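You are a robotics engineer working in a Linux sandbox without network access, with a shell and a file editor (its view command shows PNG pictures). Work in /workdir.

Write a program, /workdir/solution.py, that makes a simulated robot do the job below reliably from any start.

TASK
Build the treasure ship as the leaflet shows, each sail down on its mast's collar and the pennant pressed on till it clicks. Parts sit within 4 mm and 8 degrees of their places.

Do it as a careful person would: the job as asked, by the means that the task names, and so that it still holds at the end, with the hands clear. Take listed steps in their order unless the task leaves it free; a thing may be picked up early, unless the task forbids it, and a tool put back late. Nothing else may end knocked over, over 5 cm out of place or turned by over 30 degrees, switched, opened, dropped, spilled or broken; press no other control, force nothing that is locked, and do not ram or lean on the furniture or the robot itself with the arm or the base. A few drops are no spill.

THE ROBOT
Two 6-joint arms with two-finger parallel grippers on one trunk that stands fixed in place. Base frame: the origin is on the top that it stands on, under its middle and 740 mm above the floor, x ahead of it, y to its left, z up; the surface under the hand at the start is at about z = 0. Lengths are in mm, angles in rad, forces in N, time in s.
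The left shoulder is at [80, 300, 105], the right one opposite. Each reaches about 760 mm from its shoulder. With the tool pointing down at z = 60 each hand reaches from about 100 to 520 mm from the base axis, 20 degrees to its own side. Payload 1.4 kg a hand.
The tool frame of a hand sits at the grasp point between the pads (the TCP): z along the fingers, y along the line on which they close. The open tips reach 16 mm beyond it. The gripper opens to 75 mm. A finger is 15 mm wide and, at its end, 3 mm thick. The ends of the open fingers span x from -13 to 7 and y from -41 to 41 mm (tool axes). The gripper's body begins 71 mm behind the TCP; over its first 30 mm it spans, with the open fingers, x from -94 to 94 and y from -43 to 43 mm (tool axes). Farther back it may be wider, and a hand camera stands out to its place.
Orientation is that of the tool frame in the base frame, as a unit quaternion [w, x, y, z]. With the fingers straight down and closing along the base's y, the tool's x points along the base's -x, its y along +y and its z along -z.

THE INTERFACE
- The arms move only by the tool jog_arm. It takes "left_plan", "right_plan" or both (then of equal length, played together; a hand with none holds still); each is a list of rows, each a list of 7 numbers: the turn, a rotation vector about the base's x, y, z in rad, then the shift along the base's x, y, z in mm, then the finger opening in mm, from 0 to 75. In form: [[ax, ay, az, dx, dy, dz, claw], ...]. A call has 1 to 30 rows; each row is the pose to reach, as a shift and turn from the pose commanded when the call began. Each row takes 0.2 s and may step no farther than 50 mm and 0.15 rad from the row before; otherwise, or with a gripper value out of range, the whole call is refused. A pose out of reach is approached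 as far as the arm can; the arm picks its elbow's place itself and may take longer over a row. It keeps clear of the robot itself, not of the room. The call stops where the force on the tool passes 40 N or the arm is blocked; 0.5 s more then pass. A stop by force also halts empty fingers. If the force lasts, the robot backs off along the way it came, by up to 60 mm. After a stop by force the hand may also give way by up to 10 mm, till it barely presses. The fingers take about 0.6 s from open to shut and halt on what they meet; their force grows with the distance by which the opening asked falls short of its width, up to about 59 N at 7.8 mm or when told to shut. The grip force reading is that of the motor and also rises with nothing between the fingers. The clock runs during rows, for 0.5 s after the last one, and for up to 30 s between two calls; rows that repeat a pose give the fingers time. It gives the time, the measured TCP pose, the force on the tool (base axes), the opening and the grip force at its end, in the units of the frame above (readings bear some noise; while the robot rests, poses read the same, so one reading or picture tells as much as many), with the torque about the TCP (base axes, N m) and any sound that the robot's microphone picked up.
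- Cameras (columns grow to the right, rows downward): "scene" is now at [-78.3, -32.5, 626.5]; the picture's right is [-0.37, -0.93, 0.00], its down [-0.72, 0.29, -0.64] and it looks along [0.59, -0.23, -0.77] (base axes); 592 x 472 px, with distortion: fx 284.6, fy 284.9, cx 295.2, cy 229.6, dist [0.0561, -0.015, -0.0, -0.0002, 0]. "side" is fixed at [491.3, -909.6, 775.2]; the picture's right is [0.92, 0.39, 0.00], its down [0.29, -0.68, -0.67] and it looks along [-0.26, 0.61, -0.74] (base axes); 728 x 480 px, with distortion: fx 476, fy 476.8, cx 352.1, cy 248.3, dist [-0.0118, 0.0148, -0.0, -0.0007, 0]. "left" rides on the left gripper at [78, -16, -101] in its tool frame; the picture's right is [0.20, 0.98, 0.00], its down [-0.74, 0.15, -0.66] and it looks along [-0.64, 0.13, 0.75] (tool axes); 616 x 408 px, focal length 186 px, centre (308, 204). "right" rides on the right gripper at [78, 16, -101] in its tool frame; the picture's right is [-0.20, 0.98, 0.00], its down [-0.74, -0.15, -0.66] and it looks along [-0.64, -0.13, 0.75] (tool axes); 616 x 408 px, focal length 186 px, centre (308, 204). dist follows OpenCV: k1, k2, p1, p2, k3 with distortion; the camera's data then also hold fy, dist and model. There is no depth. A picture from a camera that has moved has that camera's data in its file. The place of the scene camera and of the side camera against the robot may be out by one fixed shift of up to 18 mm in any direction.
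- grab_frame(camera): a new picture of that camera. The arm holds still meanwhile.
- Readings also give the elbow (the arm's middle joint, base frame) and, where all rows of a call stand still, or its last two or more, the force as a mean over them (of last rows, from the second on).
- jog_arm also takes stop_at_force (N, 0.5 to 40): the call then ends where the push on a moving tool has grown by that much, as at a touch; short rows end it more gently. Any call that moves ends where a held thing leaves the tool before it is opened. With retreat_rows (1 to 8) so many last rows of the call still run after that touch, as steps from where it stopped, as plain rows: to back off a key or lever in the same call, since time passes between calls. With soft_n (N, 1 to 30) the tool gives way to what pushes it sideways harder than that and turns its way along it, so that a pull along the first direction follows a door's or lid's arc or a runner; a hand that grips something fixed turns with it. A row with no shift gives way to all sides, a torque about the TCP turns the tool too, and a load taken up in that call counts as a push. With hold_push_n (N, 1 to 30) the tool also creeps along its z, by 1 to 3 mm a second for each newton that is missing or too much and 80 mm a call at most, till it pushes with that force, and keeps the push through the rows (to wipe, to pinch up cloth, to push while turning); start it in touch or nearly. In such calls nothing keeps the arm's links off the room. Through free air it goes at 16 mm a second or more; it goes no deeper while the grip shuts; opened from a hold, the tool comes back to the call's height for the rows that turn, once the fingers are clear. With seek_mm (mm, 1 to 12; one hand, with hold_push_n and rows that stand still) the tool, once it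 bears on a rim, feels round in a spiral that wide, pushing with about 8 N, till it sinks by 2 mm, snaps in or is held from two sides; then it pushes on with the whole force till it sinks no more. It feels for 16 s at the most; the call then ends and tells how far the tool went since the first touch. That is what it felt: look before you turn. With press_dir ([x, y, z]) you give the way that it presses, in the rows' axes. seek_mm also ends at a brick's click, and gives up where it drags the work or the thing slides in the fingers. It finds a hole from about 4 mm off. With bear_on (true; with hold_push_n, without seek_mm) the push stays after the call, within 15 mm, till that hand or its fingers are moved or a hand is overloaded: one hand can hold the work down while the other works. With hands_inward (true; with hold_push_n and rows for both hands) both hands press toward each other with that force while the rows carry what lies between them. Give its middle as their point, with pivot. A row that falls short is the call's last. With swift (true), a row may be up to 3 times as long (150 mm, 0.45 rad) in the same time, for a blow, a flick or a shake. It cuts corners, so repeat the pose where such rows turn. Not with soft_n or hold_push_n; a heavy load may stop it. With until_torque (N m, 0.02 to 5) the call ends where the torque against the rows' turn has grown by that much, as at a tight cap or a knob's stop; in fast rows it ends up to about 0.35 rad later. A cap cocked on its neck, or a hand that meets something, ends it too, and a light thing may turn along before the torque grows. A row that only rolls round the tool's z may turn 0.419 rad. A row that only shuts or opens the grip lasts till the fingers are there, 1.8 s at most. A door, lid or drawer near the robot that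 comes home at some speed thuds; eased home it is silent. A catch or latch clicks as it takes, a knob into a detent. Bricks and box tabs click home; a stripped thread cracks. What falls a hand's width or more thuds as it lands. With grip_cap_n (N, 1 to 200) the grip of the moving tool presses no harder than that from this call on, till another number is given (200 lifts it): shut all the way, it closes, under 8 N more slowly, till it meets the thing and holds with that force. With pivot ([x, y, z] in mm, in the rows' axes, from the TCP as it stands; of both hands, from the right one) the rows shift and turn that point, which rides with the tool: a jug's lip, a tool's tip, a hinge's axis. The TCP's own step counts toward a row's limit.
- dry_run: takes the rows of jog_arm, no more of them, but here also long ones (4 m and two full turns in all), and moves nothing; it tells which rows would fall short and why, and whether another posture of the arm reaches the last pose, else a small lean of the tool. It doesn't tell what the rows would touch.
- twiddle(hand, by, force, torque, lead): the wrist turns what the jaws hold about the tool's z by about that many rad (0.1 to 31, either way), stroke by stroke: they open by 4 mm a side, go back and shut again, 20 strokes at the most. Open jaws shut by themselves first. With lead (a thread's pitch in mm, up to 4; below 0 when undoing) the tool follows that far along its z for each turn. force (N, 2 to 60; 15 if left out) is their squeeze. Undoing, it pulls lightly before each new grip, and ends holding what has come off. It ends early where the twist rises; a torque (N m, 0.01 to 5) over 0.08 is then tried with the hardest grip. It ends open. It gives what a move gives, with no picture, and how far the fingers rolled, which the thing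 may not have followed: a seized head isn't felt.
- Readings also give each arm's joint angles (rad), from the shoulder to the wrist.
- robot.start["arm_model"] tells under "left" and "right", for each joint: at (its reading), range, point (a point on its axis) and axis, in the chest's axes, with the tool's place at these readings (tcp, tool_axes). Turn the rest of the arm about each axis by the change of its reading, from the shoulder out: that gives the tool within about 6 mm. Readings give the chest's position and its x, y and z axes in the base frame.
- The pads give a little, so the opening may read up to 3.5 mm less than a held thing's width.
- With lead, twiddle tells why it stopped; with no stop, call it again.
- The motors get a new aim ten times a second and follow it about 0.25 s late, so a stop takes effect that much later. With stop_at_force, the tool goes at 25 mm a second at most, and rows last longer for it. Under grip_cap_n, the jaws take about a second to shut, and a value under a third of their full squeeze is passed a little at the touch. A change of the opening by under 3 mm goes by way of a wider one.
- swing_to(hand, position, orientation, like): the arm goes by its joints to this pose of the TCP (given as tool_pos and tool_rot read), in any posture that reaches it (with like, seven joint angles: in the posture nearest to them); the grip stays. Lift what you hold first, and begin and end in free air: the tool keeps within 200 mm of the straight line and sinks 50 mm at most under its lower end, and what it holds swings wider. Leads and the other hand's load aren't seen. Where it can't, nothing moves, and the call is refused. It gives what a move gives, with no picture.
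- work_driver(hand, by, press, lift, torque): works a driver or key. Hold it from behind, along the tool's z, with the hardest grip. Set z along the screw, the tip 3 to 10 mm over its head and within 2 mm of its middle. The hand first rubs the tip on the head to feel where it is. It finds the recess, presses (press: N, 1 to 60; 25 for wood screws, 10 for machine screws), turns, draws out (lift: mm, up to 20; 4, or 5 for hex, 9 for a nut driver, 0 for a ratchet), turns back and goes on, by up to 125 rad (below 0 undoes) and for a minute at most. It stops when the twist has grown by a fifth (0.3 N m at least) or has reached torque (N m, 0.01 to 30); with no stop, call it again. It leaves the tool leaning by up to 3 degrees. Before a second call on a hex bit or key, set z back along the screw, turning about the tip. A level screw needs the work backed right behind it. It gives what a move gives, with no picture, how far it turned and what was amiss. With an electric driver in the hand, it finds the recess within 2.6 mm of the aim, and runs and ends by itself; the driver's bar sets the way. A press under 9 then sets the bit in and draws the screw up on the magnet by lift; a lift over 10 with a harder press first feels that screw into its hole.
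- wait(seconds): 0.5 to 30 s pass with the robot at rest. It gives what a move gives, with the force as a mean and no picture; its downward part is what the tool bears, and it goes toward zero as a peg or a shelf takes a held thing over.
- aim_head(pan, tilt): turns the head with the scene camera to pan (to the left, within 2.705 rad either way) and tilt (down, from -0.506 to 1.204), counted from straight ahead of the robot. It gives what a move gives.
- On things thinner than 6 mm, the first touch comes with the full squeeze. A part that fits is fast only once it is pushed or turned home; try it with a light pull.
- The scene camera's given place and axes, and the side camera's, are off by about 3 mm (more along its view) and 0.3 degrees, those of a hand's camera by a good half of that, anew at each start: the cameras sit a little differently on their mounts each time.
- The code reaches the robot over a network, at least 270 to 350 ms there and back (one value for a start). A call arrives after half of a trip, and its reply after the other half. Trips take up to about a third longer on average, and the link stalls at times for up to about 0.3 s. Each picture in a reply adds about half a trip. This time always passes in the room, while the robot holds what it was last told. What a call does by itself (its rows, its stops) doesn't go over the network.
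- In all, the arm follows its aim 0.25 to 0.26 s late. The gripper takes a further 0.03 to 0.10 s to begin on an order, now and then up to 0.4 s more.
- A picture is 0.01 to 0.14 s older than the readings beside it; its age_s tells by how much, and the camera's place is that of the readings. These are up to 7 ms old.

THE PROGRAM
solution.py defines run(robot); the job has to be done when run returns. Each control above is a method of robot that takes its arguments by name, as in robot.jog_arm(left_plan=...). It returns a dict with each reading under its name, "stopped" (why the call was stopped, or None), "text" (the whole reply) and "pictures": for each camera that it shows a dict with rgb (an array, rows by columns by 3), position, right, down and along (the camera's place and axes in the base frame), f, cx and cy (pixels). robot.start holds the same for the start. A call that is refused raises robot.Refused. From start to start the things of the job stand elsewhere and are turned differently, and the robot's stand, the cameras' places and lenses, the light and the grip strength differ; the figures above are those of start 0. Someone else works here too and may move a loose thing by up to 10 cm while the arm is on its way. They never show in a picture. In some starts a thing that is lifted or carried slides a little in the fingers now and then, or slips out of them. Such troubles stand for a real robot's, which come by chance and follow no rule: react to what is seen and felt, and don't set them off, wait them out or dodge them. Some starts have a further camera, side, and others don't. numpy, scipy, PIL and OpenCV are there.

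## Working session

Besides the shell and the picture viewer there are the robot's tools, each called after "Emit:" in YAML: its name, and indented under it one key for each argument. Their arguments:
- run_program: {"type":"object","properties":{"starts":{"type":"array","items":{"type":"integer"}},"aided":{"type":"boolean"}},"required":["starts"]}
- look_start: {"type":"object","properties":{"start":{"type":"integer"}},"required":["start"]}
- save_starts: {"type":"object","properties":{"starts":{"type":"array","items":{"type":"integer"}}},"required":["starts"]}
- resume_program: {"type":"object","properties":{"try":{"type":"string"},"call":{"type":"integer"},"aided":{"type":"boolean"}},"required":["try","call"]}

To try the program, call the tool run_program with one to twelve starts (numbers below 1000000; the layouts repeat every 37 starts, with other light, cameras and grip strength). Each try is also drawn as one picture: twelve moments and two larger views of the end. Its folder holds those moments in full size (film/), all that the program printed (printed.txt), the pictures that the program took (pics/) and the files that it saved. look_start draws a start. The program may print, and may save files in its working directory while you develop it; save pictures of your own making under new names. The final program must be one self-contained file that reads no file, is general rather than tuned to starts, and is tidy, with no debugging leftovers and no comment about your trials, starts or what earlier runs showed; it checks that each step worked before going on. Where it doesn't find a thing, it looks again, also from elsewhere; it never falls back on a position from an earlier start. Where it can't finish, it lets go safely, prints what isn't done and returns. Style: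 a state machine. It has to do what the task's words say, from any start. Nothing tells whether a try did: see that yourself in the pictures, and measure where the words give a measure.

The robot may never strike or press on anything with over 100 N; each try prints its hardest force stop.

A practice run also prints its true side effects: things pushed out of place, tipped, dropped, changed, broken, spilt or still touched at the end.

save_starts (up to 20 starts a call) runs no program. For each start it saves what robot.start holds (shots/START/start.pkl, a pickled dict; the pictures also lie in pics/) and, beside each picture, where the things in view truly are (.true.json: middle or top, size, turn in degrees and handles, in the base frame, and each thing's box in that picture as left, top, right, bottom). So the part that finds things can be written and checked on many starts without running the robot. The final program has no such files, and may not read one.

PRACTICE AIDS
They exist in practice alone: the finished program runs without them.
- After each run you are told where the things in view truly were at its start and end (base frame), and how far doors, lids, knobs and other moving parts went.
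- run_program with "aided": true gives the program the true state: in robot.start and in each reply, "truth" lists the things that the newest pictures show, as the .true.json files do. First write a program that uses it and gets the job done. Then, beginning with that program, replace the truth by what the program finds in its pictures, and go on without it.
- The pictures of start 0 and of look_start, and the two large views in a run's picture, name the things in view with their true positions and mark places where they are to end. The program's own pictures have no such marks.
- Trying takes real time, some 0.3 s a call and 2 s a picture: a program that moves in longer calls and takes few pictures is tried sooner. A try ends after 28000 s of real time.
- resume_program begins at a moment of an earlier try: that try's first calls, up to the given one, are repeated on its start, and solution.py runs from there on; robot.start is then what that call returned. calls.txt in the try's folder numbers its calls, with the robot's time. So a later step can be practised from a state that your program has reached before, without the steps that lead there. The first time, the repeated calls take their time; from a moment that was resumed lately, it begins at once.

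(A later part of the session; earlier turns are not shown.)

```bash
cd /workdir; W=150 ./lg 017_2 393 412 | grep -v " sag" | sed 's/| cargo [^|]*//; s/| rig [^|]*//'; grep rudder runs/017_start2/suspects.txt | awk '$1>404' | sort -t'|' -k2 -r | head -8; grep rudder runs/017_start8/suspects.txt | sort -t'|' -k2 -r | head -8;  W=200 ./lg 017_8 0 40 "look s"; for s in 2 4 8 9 16 32 36; do grep -oE "^[0-9]+|(hull|tray) -?0\.[0-2][0-9]" runs/017_start$s/log.txt | awk '/^[0-9]/{n=$1} /^[ht]/{printf "%s:%s%s ", n, substr($1,1,1),$2}' | cut -c1-200; echo "<- $s"; done
```

```text
393/1022 look l | rudder 0.43 e7.1,32.6,7.1 y12 t1/79 z35
393/1022 in hand [ 0. 0.1 0.6 -2.5 -0.3 -5.4] 4.6
393/1022 STATE fit rudder
395/1026 look l | hull 0.66 e6.8,4.5,0.0 y-0 t0/0 z0 | rudder 0.44 e9.1,30.2,8.8 y6 t1/85 z51
397/1030 look l | hull 0.61 e6.8,4.5,0.0 y-0 t0/0 z0 | rudder 0.43 e8.1,30.1,9.3 y11 t1/86 z46
397/1030 poise 47.0 [-0.9 4.9 44. ] [1.2 0.3 0.3]
399/1033 look l | hull 0.61 e6.7,4.5,0.0 y-0 t0/0 z0 | rudder 0.44 e7.9,29.7,9.6 y10 t1/87 z45
399/1033 poise 47.0 [-1. 4.5 43.4] [1. 0.3 0.4]
401/1036 look l | hull 0.61 e6.8,4.5,0.0 y-0 t0/0 z0 | rudder 0.44 e8.2,29.2,9.3 y13 t1/88 z46
401/1036 poise 47.0 [-0.7 4. 44.1] [1. 0.2 0.4]
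403/1041 look l | hull 0.60 e6.8,5.3,0.0 y-0 t0/0 z0 | rudder 0.44 e9.0,30.1,9.3 y27 t2/85 z37
403/1041 poise 23.5 [ 2.4 1.8 36.7] [-1.5 -0.4 0.3]
404/1043 TEXT stopped in row 6 (left hand): the held thing left the tool; the commanded pose is now the measured one
404/1043 SETBACK the rudder slipped out of the fingers
404/1043 STATE recover rudder
406/1046 look l | hull 0.74 e6.8,6.9,0.0 y-0 t0/0 z0 
408/1057 look l | hull 0.77 e6.9,6.4,-0.0 y-0 t0/0 z0 
410/1072 look l | hull 0.66 e7.0,6.4,-0.0 y-0 t0/0 z0
412/1083 look l | hull 0.75 e7.3,6.1,-0.0 y-0 t0/0 z0 
412/1083 found small sail 1.64 e7.2,5.5,0.0 y1 t0/0 z0
412/1083 STATE choose rudder
412/1083 STATE search rudder
438 spot rudder |0.83 0.00| [361. -50.   3.] e8.1,8.9,-11.0 y-1 t90/102 z0
438 spot rudder |0.82 0.00| [361. -53.   3.] e8.2,5.9,-11.0 y12 t90/102 z0
438 spot rudder |0.82 0.00| [361. -53.   3.] e8.1,5.8,-11.0 y-13 t90/102 z0
408 spot rudder |0.72 0.00| [361. -53.   3.] e8.2,5.9,-11.0 y12 t90/102 z0
465 again rudder |0.58 0.20| [352. -53.  28.] e-1.0,6.0,14.0 y-9 t0/102 z0
454 spot rudder |0.58 0.00| [352. -53.  28.] e-1.0,6.0,14.0 y-9 t0/102 z0
465 again rudder |0.56 0.16| [349. -56.  28.] e-4.0,3.0,14.0 y-29 t0/102 z0
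465 again rudder |0.56 0.15| [346. -44.  36.] e-7.0,15.0,22.0 y11 t0/102 z0
413 again rudder |0.77 0.22| [304. 302.  36.] e20.0,4.0,-0.4 y-10 t180/1 z7
411 spot rudder |0.77 0.00| [304. 302.  36.] e20.0,4.0,-0.4 y-10 t180/1 z7
413 again rudder |0.75 0.32| [301. 299.  36.] e17.0,1.0,0.0 y179 t0/1 z7
413 again rudder |0.75 0.18| [307. 299.  36.] e23.0,1.0,-0.4 y3 t180/1 z7
411 spot rudder |0.75 0.00| [307. 299.  36.] e23.0,1.0,-0.4 y3 t180/1 z7
411 spot rudder |0.75 0.00| [301. 299.  36.] e17.0,1.0,0.0 y179 t0/1 z7
413 again rudder |0.65 0.34| [292. 299.  36.] e8.0,1.0,-0.4 y179 t180/1 z7
411 spot rudder |0.65 0.00| [292. 299.  36.] e8.0,1.0,-0.4 y179 t180/1 z7
12/16 look s | leaflet 0.88 | cargo 0.77 | rig 0.73 | hull 0.67 e1.3,-2.7,-0.0 y1 t0/0 z0
<- 2
<- 4
<- 8
<- 9
<- 16
<- 32
<- 36
```

```bash
cd /workdir; W=150 ./lg 017_2 371 392 | grep -v " sag" | sed 's/| cargo [^|]*//; s/| rig [^|]*//;s/| hull [^|]*//'; grep rudder runs/017_start8/suspects.txt | grep -E "e-?[0-4]\.[0-9],-?[0-4]\." | head; ./lg 017_8 0 112 "found|STATE" | cut -c1-40 | tr '\n' ';'; cd dev; FULL=1.2 python lk.py 017_8 411 413 017_2 408 438
```

```text
371/982 SETBACK the rudder doesn't go in
371/982 STATE recover rudder
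374/987 look l | rudder 0.63 e7.8,7.0,2.3 y6 t1/4 z39
376/991 look l | rudder 0.62 e7.4,6.0,1.7 y6 t0/3 z24
377/994 lower 2 [ 1.4 -0.3 17.2 -0.6 -1.2 0. ]
381/1001 look l | rudder 0.59 e8.6,33.0,8.0 y2 t1/79 z2
381/1001 STATE choose rudder
381/1001 ===== move rudder left cost 5.6 w 6.0 at [-14.1 0. 52. ] [ 0.7 0. -0.7] pitch [45, 45] from [350. 124. 8.] LAST [306. -79. 6.] -88
381/1001 STATE fetch rudder
383/1004 look l | rudder 0.48 e8.5,33.3,8.0 y4 t1/79 z2
385/1008 look l | rudder 0.39 e8.6,33.1,8.0 y4 t1/79 z2
387/1012 look l | rudder 0.40* e8.6,33.1,8.0 y4 t1/79 z2
389/1016 look l | rudder 0.40* e8.6,33.1,8.0 y4 t1/79 z2
390/1019 grasp [0. 0.2 0.1] 4.6 6.0
391/1019 look l | rudder 0.56 e7.1,32.7,7.8 y11 t1/79 z2
49 spot rudder |0.62 0.00| [283. 302.  36.] e-1.0,4.0,0.0 y-1 t0/1 z7
51 again rudder |0.62 0.53| [283. 302.  36.] e-1.0,4.0,0.0 y-1 t0/1 z7
67 spot rudder |0.56 0.00| [286. 299.  36.] e2.0,1.0,0.0 y-1 t0/1 z7
89 again rudder |0.56 0.43| [286. 299.  36.] e2.0,1.0,0.0 y-1 t0/1 z7
388 spot rudder |0.43 0.00| [283. 296.  36.] e-1.0,-2.0,0.0 y-1 t0/1 z7
0/0 STATE survey None;29/93 found small sail 1.49 e3.7,-2.0,0.;31/102 found tall mast 1.56 e3.2,-1.0,-0;31/102 found short mast 1.54 e3.5,-0.8,-;31/102 found pennant 1.33 e3.8,-0.6,-0.0;33/108 found chest 1.54 e2.1,-0.8,-1.1 y;33/108 found small sail 1.33 e2.2,-1.5,-;35/114 found large sail 1.39 e2.5,-1.4,0;37/122 found short mast 1.58 e3.8,-1.1,0;43/145 found cabin 1.37 e1.2,-0.8,0.0 y1;43/145 found barrel 1.27 e1.1,-0.7,0.0 y;43/145 found barrel 1.19 e1.5,-0.2,-0.0 ;51/173 found roof 1.19 e4.8,0.9,-3.4 y0 ;106/361 STATE choose None;106/361 STATE fetch port barrel;
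```

View /workdir/tmp/a.png

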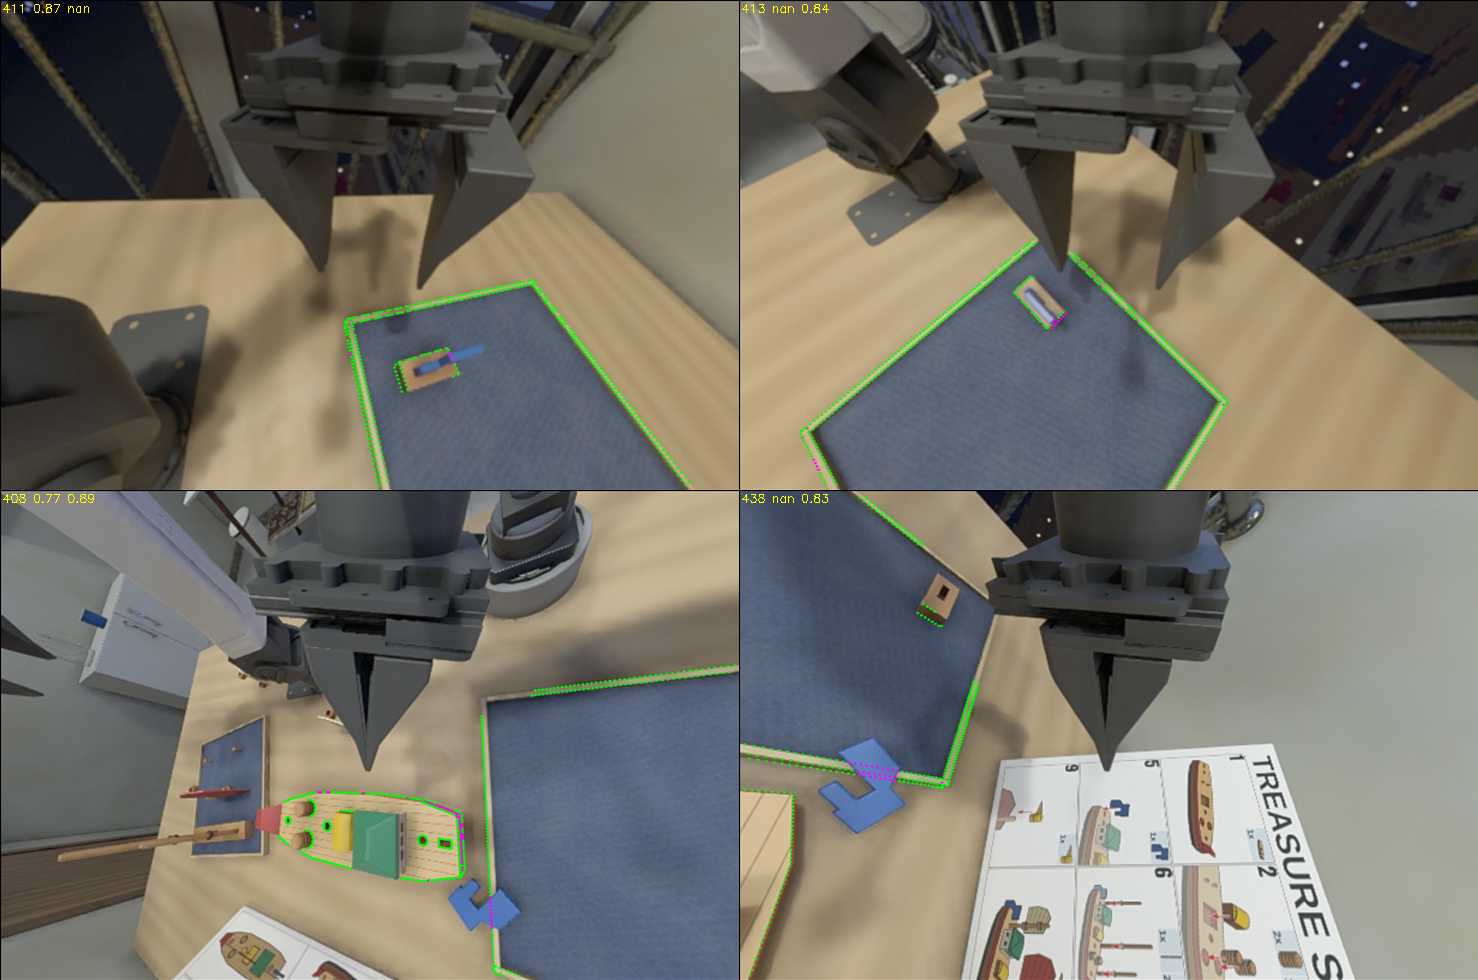

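```bash
cd /workdir; wc -l src/*.py; cat src/10_geometry.py src/20_arm.py src/40_shapes.py src/42_space.py
```

```text
    96 src/10_geometry.py
   123 src/20_arm.py
   158 src/40_shapes.py
   102 src/42_space.py
   181 src/45_parts.py
   206 src/50_sight.py
    93 src/52_spotting.py
   145 src/55_belief.py
    70 src/60_grasps.py
   293 src/70_rig.py
   249 src/75_survey.py
   170 src/80_plans.py
   180 src/85_handling.py
   198 src/90_job.py
  2264 total
import contextlib
import copy
import functools
import itertools
import math
from collections import Counter, namedtuple

import cv2
import numpy as np
from scipy.spatial import ConvexHull
from scipy.spatial.transform import Rotation

# --------------------------------------------------------------------------
# Geometry. Poses are 4 x 4 matrices in mm; most helpers also take stacks.
# --------------------------------------------------------------------------

DEG = math.pi / 180
X, Y, Z = np.eye(3)


def shift(*offset):
    offset = np.asarray(offset[0] if len(offset) == 1 else offset, float)
    pose = np.tile(np.eye(4), offset.shape[:-1] + (1, 1))
    pose[..., :3, 3] = offset
    return pose


def turn(axis, angle):
    """A rotation about the coordinate axis with this index."""
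    angle = np.asarray(angle, float)
    pose = np.tile(np.eye(4), angle.shape + (1, 1))
    i, j = (axis + 1) % 3, (axis + 2) % 3
    pose[..., i, i] = pose[..., j, j] = np.cos(angle)
    pose[..., j, i] = np.sin(angle)
    pose[..., i, j] = -pose[..., j, i]
    return pose


def make_pose(position, rotation):
    pose = shift(position)
    pose[..., :3, :3] = rotation
    return pose


def inverse(pose):
    back = np.swapaxes(pose[..., :3, :3], -1, -2)
    return make_pose(-(back @ pose[..., :3, 3:])[..., 0], back)


def apply(pose, points):
    points = np.asarray(points, float)
    if points.ndim == 1:
        return pose[..., :3, :3] @ points + pose[..., :3, 3]
    return points @ np.swapaxes(pose[..., :3, :3], -1, -2) + pose[..., None, :3, 3]


def rotation(vector):
    return cv2.Rodrigues(np.asarray(vector, float))[0]


def rotation_vector(matrix):
    return Rotation.from_matrix(matrix[..., :3, :3]).as_rotvec()


def nudged(pose, step):
    """The pose shifted by step[:3] and turned about its origin by step[3:], in base axes."""
    return make_pose(pose[:3, 3] + step[:3], rotation(step[3:]) @ pose[:3, :3])


def difference(pose, origin):
    """The step that takes origin to pose."""
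    return np.r_[pose[:3, 3] - origin[:3, 3], rotation_vector(pose[:3, :3] @ origin[:3, :3].T)]


def norm(vector):
    return np.linalg.norm(vector, axis=-1)


def unit(vector):
    return vector / np.maximum(norm(vector), 1e-9)[..., None]


def wrap(angle):
    return (angle + math.pi) % (2 * math.pi) - math.pi


def heading(pose):
    return np.arctan2(pose[..., 1, 0], pose[..., 0, 0])


def lean(pose):
    return np.arccos(np.clip(pose[..., 2, 2], -1, 1))


def cross_matrix(vector):
    return np.cross(np.eye(3), np.asarray(vector)[..., None, :])
# --------------------------------------------------------------------------
# The arm: kinematics and shape. Joint angles are counted as on the right arm.
# --------------------------------------------------------------------------

SIDES = {"left": 1, "right": -1}
JOINT_LOW = np.array([-2.58, -1.535, 0.55, -1.535, -1.535, -2.059])
JOINT_HIGH = np.array([2.58, 2.059, 3.05, 1.535, 1.535, 2.059])
JOINT_AXES = ((2, 1), (1, 1), (1, 1), (1, 1), (2, -1), (0, 1))
SHOULDER, UPPER_ARM, FOREARM, WRIST = (20, 0, 105), 264.0, (245, 0, 60), 74.0
STRETCHED = math.atan2(FOREARM[2], FOREARM[0])
TOOL = shift(166.1, 0, -44.0) @ turn(1, math.pi / 2)
LINKS = (shift(*SHOULDER), shift(0, 0, UPPER_ARM) @ turn(1, -math.pi / 2), shift(*FOREARM),
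         shift(WRIST, 0, 0), np.eye(4), TOOL)
WIDE_OPEN = 75.0


def arm_base(side):
    return np.array([60.0, 300.0 * SIDES[side], 0.0])


def link_frames(side, joints):
    """The frame behind each joint, and last the tool's."""
    joints = np.asarray(joints, float)
    pose, frames = shift(arm_base(side)), []
    for i, (axis, sign) in enumerate(JOINT_AXES):
        frames.append(pose @ turn(axis, sign * joints[..., i]))
        pose = frames[-1] @ LINKS[i]
    return frames + [pose]


def forward(side, joints):
    return link_frames(side, joints)[-1]


def jacobian(side, joints):
    frames = link_frames(side, joints)
    axes = np.array([sign * frame[:3, axis] for frame, (axis, sign) in zip(frames, JOINT_AXES)])
    levers = frames[-1][:3, 3] - np.array([frame[:3, 3] for frame in frames[:6]])
    return np.vstack([np.cross(axes, levers).T, axes.T])


def solve_joints(side, pose):
    """The joint angles for tool poses; for one that is too far away, those of the stretched arm."""
    wrist = pose @ inverse(TOOL)
    offset = wrist[..., :3, 3] - arm_base(side)
    swing = np.arctan2(offset[..., 1], offset[..., 0])
    axes = turn(2, -swing) @ wrist
    pitch = np.arctan2(-axes[..., 2, 0], axes[..., 0, 0])
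    pitch = wrap(pitch - math.pi / 2) + math.pi / 2
    sway = -np.arcsin(np.clip(axes[..., 1, 0], -1, 1))
    rest = turn(2, sway) @ turn(1, -pitch) @ axes
    roll = np.arctan2(rest[..., 2, 1], rest[..., 1, 1])
    out = norm(offset[..., :2]) - SHOULDER[0] - WRIST * np.cos(pitch)
    up = offset[..., 2] - SHOULDER[2] + WRIST * np.sin(pitch)
    fore = norm(FOREARM)
    cosine = (out ** 2 + up ** 2 - UPPER_ARM ** 2 - fore ** 2) / (2 * UPPER_ARM * fore)
    bend = np.arccos(np.clip(cosine, -1, 1))
    lift = np.arctan2(out, up) - np.arctan2(fore * np.sin(bend), UPPER_ARM + fore * np.cos(bend))
    elbow = bend + STRETCHED
    return np.stack([swing, lift, elbow, pitch + math.pi / 2 - lift - elbow, sway, roll], -1)


def joint_room(joints):
    """The least room to a joint limit; below 0, one is passed."""
    return np.minimum(joints - JOINT_LOW, JOINT_HIGH - joints).min(-1)


def tool_pose(position, azimuth, pitch):
    """The tool pointing down, raised by pitch toward the azimuth."""
    return shift(position) @ turn(2, azimuth) @ turn(1, math.pi - np.asarray(pitch))


def camera_mount(side):
    s = SIDES[side]
    along = unit(np.array([-0.6433, 0.1328 * s, 0.7540]))
    right = unit(np.cross(along, Z))
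    return make_pose([77.65, -16.0 * s, -101.15], np.array([right, np.cross(along, right), along]).T)


# A finger's sections, from its root to its tip: z, the x of its slanted edge, the y of its inner and outer face.
FINGER = np.array([(-53, -66.3, 3.5, 24.2), (-11.5, -28.6, 0.8, 7.4), (15, -6, 0.1, 2.7)])
FINGER_EDGE = 6.2


def finger_section(z):
    return np.interp(z, FINGER[:, 0], FINGER[:, 1]), np.interp(z, FINGER[:, 0], FINGER[:, 3])


def finger_balls():
    """One finger as balls (x, z, radius) that touch the plane of its pad."""
    for z in (14.4, 9.5, 3, -5, -15, -27, -41, -55):
        edge, thickness = finger_section(z)
        for x in np.linspace(edge + thickness / 2, FINGER_EDGE - thickness / 2, 3 if z > 5 else 4):
            yield x, z, thickness / 2


FINGER_BALLS = np.array(list(finger_balls()) + [(-80, -57, 12)])
PALM_BALLS = np.array([(x, y, -76, 17) for x in (-80, -56, -31, -6) for y in (-30, 0, 30)]
                      + [(-44, 0, z, 32) for z in (-110, -140, -170)] + [(-82, 0, -98, 16)])


def hand_balls(side, opening):
    """Balls (x, y, z, radius) in the tool frame that cover the gripper and its camera."""
    x, z, r = FINGER_BALLS.T
    s = SIDES[side]
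    fingers = [np.c_[x, sign * (opening / 2 + r), z, r] for sign in (1, -1)]
    stalk = [(x, -s * (x + 44) * 0.14, -120, 8) for x in (0, 15, 30, 45, 60)]
    camera = [(86 + 2 * k * s, -18 * s + 10 * k, -112, 18) for k in (-1, 1)]
    return np.vstack(fingers + [PALM_BALLS, stalk, camera])


LINK_BALLS = {1: np.array([(0, 0, z, r) for z, r in ((70, 36), (125, 36), (180, 42), (230, 52), (264, 55))]),
              2: np.array([(x, 0, 60, r) for x, r in ((30, 52), (85, 36), (135, 34), (185, 34), (245, 44))]),
              3: np.array([(25, 0, 45, 38), (74, 0, 62, 40)])}


def carried(pose, balls):
    points = apply(pose, balls[:, :3])
    return np.concatenate([points, np.broadcast_to(balls[:, 3:], points.shape[:-1] + (1,))], -1)


def link_balls(frames):
    return np.concatenate([carried(frames[i], balls) for i, balls in LINK_BALLS.items()], -2)
# --------------------------------------------------------------------------
# Shapes: convex solids and painted lines, sampled along their edges.
# --------------------------------------------------------------------------

PAINTS = {"any": (90, 90, 90), "deck": (150, 126, 85), "red": (95, 30, 25), "wood": (78, 55, 35), "brown": (56, 37, 22),
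          "yellow": (140, 117, 33), "green": (38, 85, 62), "blue": (21, 41, 80), "white": (130, 128, 106),
          "canvas": (96, 85, 64), "dark": (37, 27, 20), "felt": (40, 52, 76)}
PAINT = {name: i for i, name in enumerate(PAINTS)}
OUTLINE, CREASE, BORDER, DARK_INSIDE, DARK_LINE = range(5)
Solid = namedtuple("Solid", "rings paints bevel")  # A convex stack of rings; a paint for each band and for the top.
Mark = namedtuple("Mark", "points normals kind paint")


def rectangle(length, width, x=0.0, y=0.0):
    return np.array([(1, -1), (1, 1), (-1, 1), (-1, -1)]) * (length / 2, width / 2) + (x, y)


def circle(diameter, x=0.0, y=0.0, corners=20):
    angles = np.arange(corners) * 2 * math.pi / corners
    return np.c_[np.cos(angles), np.sin(angles)] * diameter / 2 + (x, y)


def level(outline, z):
    return np.insert(np.asarray(outline, float), 2, z, axis=1)


def upright(outline, y):
    return np.insert(np.asarray(outline, float), 1, y, axis=1)


def stack(rings, paints, bevel=0.0):
    paints = [paints] * len(rings) if isinstance(paints, str) else paints
    return Solid(np.array([level(outline, z) for outline, z in rings]), paints, bevel)


def prism(outline, low, high, paint, bevel=0.0):
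    return stack([(outline, low), (outline, high)], paint, bevel)


def plate(outline, front, back, paint, bevel=0.0):
    return Solid(np.array([upright(outline, front), upright(outline, back)]), [paint] * 2, bevel)


def loop(points, normals, kind, paint):
    """A closed painted line; a dark patch lies to its left as seen against the normal."""
    normals = np.broadcast_to(normals, points.shape)
    return Mark(np.vstack([points, points[:1]]), np.vstack([normals, normals[:1]]), kind, paint)


def faces_of(solid):
    """Corners, outward normal and paint of each side, band by band, then of the bottom and of the top."""
    rings, middle = solid.rings, solid.rings.mean((0, 1))
    sides = [(np.array([low[i - 1], low[i], high[i], high[i - 1]]), paint)
             for low, high, paint in zip(rings, rings[1:], solid.paints) for i in range(len(low))]
    faces = []
    for corners, paint in sides + [(rings[0], solid.paints[0]), (rings[-1], solid.paints[-1])]:
        normal = unit(np.cross(corners, np.roll(corners, -1, 0)).sum(0))
        faces.append((corners, normal * np.sign(normal @ (corners.mean(0) - middle)), PAINT[paint]))
    return faces


def along(a, b, pitch):
    """Points spread over a segment, its direction, and the length that each point stands for."""
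    length = norm(b - a)
    count = max(1, int(length / pitch + 0.437))
    return a + (b - a) * (np.arange(count)[:, None] + 0.5) / count, unit(b - a), length / count


class Shape:
    def __init__(self, solids, marks=(), pitch=1.5):
        self.solids = solids
        self.faces = [faces_of(solid) for solid in solids]
        planes = [np.array([np.r_[n, (c @ n).max()] for c, n, _ in faces]) for faces in self.faces]
        self.planes, self.starts = np.vstack(planes), np.cumsum([0] + [len(p) for p in planes[:-1]])
        self.corners = np.vstack([solid.rings.reshape(-1, 3) for solid in solids])
        self.boxes = np.array([(solid.rings.min((0, 1)), solid.rings.max((0, 1))) for solid in solids])
        self.low, self.high = self.corners.min(0), self.corners.max(0)
        self.middle, self.radius = (self.low + self.high) / 2, norm(self.high - self.low) / 2
        rows = [row for i in range(len(solids)) for row in self.solid_edges(i, pitch)]
        for mark in marks:
            for i in range(len(mark.points) - 1):
                points, direction, length = along(mark.points[i], mark.points[i + 1], pitch)
                normal = unit(np.broadcast_to(mark.normals, mark.points.shape)[i:i + 2].sum(0))
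                rows += [(p, direction, (normal, normal), (PAINT[mark.paint],) * 2, mark.kind, 0.0, length) for p in points]
        (self.points, self.directions, self.normals, self.paints, self.kinds, self.bevels,
         self.lengths) = (np.array(column) for column in zip(*rows))
        self.importance = np.ones(len(rows))
        self.skin, self.skin_normals, self.skin_paints = self.surface()

    def inside(self, points):
        """For each point and solid, whether it lies within."""
        return np.maximum.reduceat(points @ self.planes[:, :3].T - self.planes[:, 3], self.starts, axis=1) < 0

    def distance(self, points):
        """How far points are from the shape at least."""
        by_faces = np.maximum.reduceat(points @ self.planes[:, :3].T - self.planes[:, 3], self.starts, axis=1)
        beyond = np.maximum(self.boxes[:, 0] - points[:, None], points[:, None] - self.boxes[:, 1])
        return np.where(by_faces > 0, np.maximum(by_faces, norm(np.maximum(beyond, 0))), by_faces).min(1)

    def solid_edges(self, index, pitch):
        solid, faces = self.solids[index], self.faces[index]
        rings, (layers, count, _) = solid.rings, solid.rings.shape
        foreign = np.array([other.paints[-1] != solid.paints[0] for other in self.solids])
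        edges = []
        for r, i in itertools.product(range(layers), range(count)):
            side = r * count + i
            edges.append((rings[r, i - 1], rings[r, i], (side - count if r else -2, side if r < layers - 1 else -1)))
            if r < layers - 1:
                edges.append((rings[r, i], rings[r + 1, i], (side, r * count + (i + 1) % count)))
        for a, b, pair in edges:
            points, direction, length = along(a, b, pitch)
            normals, paints = [faces[k][1] for k in pair], [faces[k][2] for k in pair]
            kind = BORDER if paints[0] != paints[1] else CREASE if normals[0] @ normals[1] < 0.72 else OUTLINE
            covers = [self.inside(points + 0.3 * unit(faces[k][0].mean(0) - points) + 0.1 * faces[k][1]) for k in pair]
            for point, *cover in zip(points, *covers):
                bare = [k for k in (0, 1) if not cover[k].any()]
                if len(bare) == 2:
                    yield point, direction, normals, paints, kind, solid.bevel, length
                elif bare and (cover[1 - bare[0]] & foreign)[:index].any():
                    yield point, direction, [normals[bare[0]]] * 2, [paints[bare[0]]] * 2, BORDER, 0.0, length

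    def surface(self, count=260):
        """Points spread over the outside, with their normals and paints."""
        triangles = [(c[[0, i, i + 1]], n, p) for faces in self.faces for c, n, p in faces for i in range(1, len(c) - 1)]
        corners, normals, paints = (np.array(column) for column in zip(*triangles))
        area = norm(np.cross(corners[:, 1] - corners[:, 0], corners[:, 2] - corners[:, 0]))
        chance = np.random.default_rng(0)
        pick = chance.choice(len(area), count, p=area / area.sum())
        points = (chance.dirichlet((1, 1, 1), count)[..., None] * corners[pick]).sum(1)
        bare = ~self.inside(points + 0.2 * normals[pick]).any(1)
        return points[bare], normals[pick][bare], paints[pick][bare]

    def hides(self, points, eye, grown):
        """Whether the shape, grown by so many mm, stands between the eye and each point."""
        normals = self.planes[:, :3]
        height = points @ normals.T - self.planes[:, 3] - grown
        climb = (eye - points) @ normals.T
        crossing = -height / np.where(np.abs(climb) < 1e-9, 1e-9, climb)
        enter = np.maximum.reduceat(np.where(climb < -1e-9, crossing, 0.0), self.starts, axis=1)
        leave = np.minimum.reduceat(np.where(climb < -1e-9, 1.0, crossing), self.starts, axis=1)
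        return (enter < leave).any(1)

    def edges_seen_from(self, eye):
        """Index, place, kind, paint and the way to that paint, for the edge points that an eye sees."""
        sight = unit(eye - self.points)
        facing = (self.normals * sight[:, None]).sum(-1)
        outline = (facing[:, 0] > 0) != (facing[:, 1] > 0)
        index = np.flatnonzero(outline | ((facing.min(1) > 0.12) & (self.kinds != OUTLINE)))
        index = index[~self.hides(self.points[index] + sight[index], eye, -0.15)]
        sight, outline, normals, direction = sight[index], outline[index], self.normals[index], self.directions[index]
        rows, front = np.arange(len(index)), facing[index].argmax(1)
        ridge, across = normals.sum(1), unit(np.cross(direction, sight))
        outward = np.where(outline[:, None], ridge, normals[rows, 1 - front] - normals[rows, front])
        across *= np.where((across * outward).sum(1) < -1e-9, -1, 1)[:, None]
        core = self.points[index] - self.bevels[index, None] * ridge / (1.001 + normals.prod(1).sum(1))[:, None]
        points = core + self.bevels[index, None] * np.where(outline[:, None], across, unit(ridge))
        kinds = np.where(outline, OUTLINE, self.kinds[index])
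        return index, points, kinds, self.paints[index, front], np.where((kinds == DARK_INSIDE)[:, None], across, -across)
# --------------------------------------------------------------------------
# Free space and paths through it.
# --------------------------------------------------------------------------

HEAD_BALLS = np.array([(8, 0, 0, 56)] + [(10 - 0.22 * z, 0, z, 30) for z in range(50, 560, 45)] + [(-110, 0, 610, 70)])
FOOT_BALLS = np.array([(0, 0, 15, 40), (0, 0, 55, 44), (6, 12, 105, 50)])
SHOULDER_BALL = np.array([SHOULDER + (48,)], float)
FIXED_BALLS = np.vstack([HEAD_BALLS] + [carried(shift(arm_base(side)), FOOT_BALLS * (1, s, 1, 1)) for side, s in SIDES.items()])
JOINT_WEIGHTS = np.array([400.0, 400, 350, 240, 170, 110])
NO_BALLS = np.zeros((0, 4))


def block(length, width, height, pose):
    """A plain obstacle."""
    return Shape([prism(rectangle(length, width), 0, height, "any")], pitch=1000), pose


def ball_gaps(balls, others):
    """For each ball, its gap to the nearest of the others."""
    a, b = balls[..., :3], others[..., :3]
    squared = (a * a).sum(-1)[..., None] + (b * b).sum(-1)[..., None, :] - 2 * a @ np.swapaxes(b, -1, -2)
    return (np.sqrt(np.maximum(squared, 0)) - others[..., None, :, 3]).min(-1) - balls[..., 3]


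def shape_gaps(balls, obstacles):
    """For each ball, its gap to the table and to obstacles, each a shape and its pose; 45 mm at most."""
    centres, radii = balls[..., :3].reshape(-1, 3), balls[..., 3].ravel()
    gaps = np.minimum(centres[:, 2] - radii, 45.0)
    for shape, pose in obstacles:
        corners, near = apply(pose, shape.corners), np.arange(len(gaps))
        for axis in (2, 1, 0):
            place, reach = centres[near, axis], radii[near] + gaps[near]
            near = near[(place - reach < corners[:, axis].max()) & (place + reach > corners[:, axis].min())]
        if len(near):
            gaps[near] = np.minimum(gaps[near], shape.distance(apply(inverse(pose), centres[near])) - radii[near])
    return gaps.reshape(balls.shape[:-1])


class Space:
    """What one arm, with its gripper and what that holds, has to keep clear of."""

    def __init__(self, arm, hand, obstacles, other_arm=NO_BALLS):
        self.arm, self.side, self.hand, self.obstacles = arm, arm.side, hand, obstacles
        self.others = np.vstack([FIXED_BALLS, other_arm])
        own_foot = norm(self.others[:, :2] - arm_base(arm.side)[:2]) < 25
        self.beyond_foot = self.others[~own_foot]

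    def gaps(self, joints):
        """The gap of each ball of the hand, then of the links."""
        frames = link_frames(self.side, joints)
        hand, links = carried(frames[-1], self.hand), link_balls(frames)
        upper_arm = np.concatenate([carried(frames[0], SHOULDER_BALL), links[..., :len(LINK_BALLS[1]), :]], -2)
        to_robot = np.minimum(ball_gaps(hand, self.others) - 5, ball_gaps(hand, upper_arm))
        return np.concatenate([np.minimum(shape_gaps(hand, self.obstacles), to_robot),
                               np.minimum(shape_gaps(links, self.obstacles), ball_gaps(links, self.beyond_foot)) - 5], -1)

    def gap(self, joints):
        return self.gaps(joints).min(-1)

    def path(self, start, goal, margin=28.0):
        """Joint waypoints from start to goal, or None. The margin tapers toward tight ends."""
        ends = np.array([start, goal])
        end_gaps, end_places = self.gap(ends), forward(self.side, ends)[:, :3, 3]

        def free(a, b):
            line = np.linspace(a, b, int(norm((b - a) * JOINT_WEIGHTS) / 16) + 2)
            for joints in (line[::5], line):
                away = norm(forward(self.side, joints)[:, None, :3, 3] - end_places)
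                if (self.gap(joints) < np.minimum(margin, (end_gaps - 3 + 0.15 * away).min(1))).any():
                    return False
            return True

        if free(start, goal):
            return [start, goal]
        trees = ([[start]], [[goal]])
        chance = np.random.default_rng(0)
        for attempt in range(250):
            via = self.stopover(start, goal, chance, min(1.0, (attempt + 3) / 40))
            if via is None:
                continue
            joined = []
            for tree in trees:
                for branch in sorted(tree, key=lambda b: norm((b[-1] - via) * JOINT_WEIGHTS))[:2]:
                    if free(branch[-1], via):
                        tree.append(branch + [via])
                        joined.append(branch)
                        break
            if len(joined) == 2:
                rest, route = joined[0][1:] + [via] + joined[1][::-1], [start]
                while rest:
                    far = next((i for i in range(len(rest) - 1, 0, -1) if free(route[-1], rest[i])), 0)
                    route, rest = route + [rest[far]], rest[far + 1:]
                return route
        return None

    def stopover(self, start, goal, chance, spread):
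        """A free posture between two others and above them."""
        between = start + np.clip(chance.uniform(-0.4, 1.4), 0, 1) * (goal - start)
        raised = np.r_[between[0], -0.6, 1.6, 1.0, 0, between[5]]
        via = between + chance.uniform(0, spread) * (raised - between) + chance.normal(0, 0.25 * spread, 6)
        via = np.clip(via, JOINT_LOW + 0.1, JOINT_HIGH - 0.1)
        return via if self.arm.solve(forward(self.side, via))[1] > 0.05 and self.gap(via) > 15 else None
```

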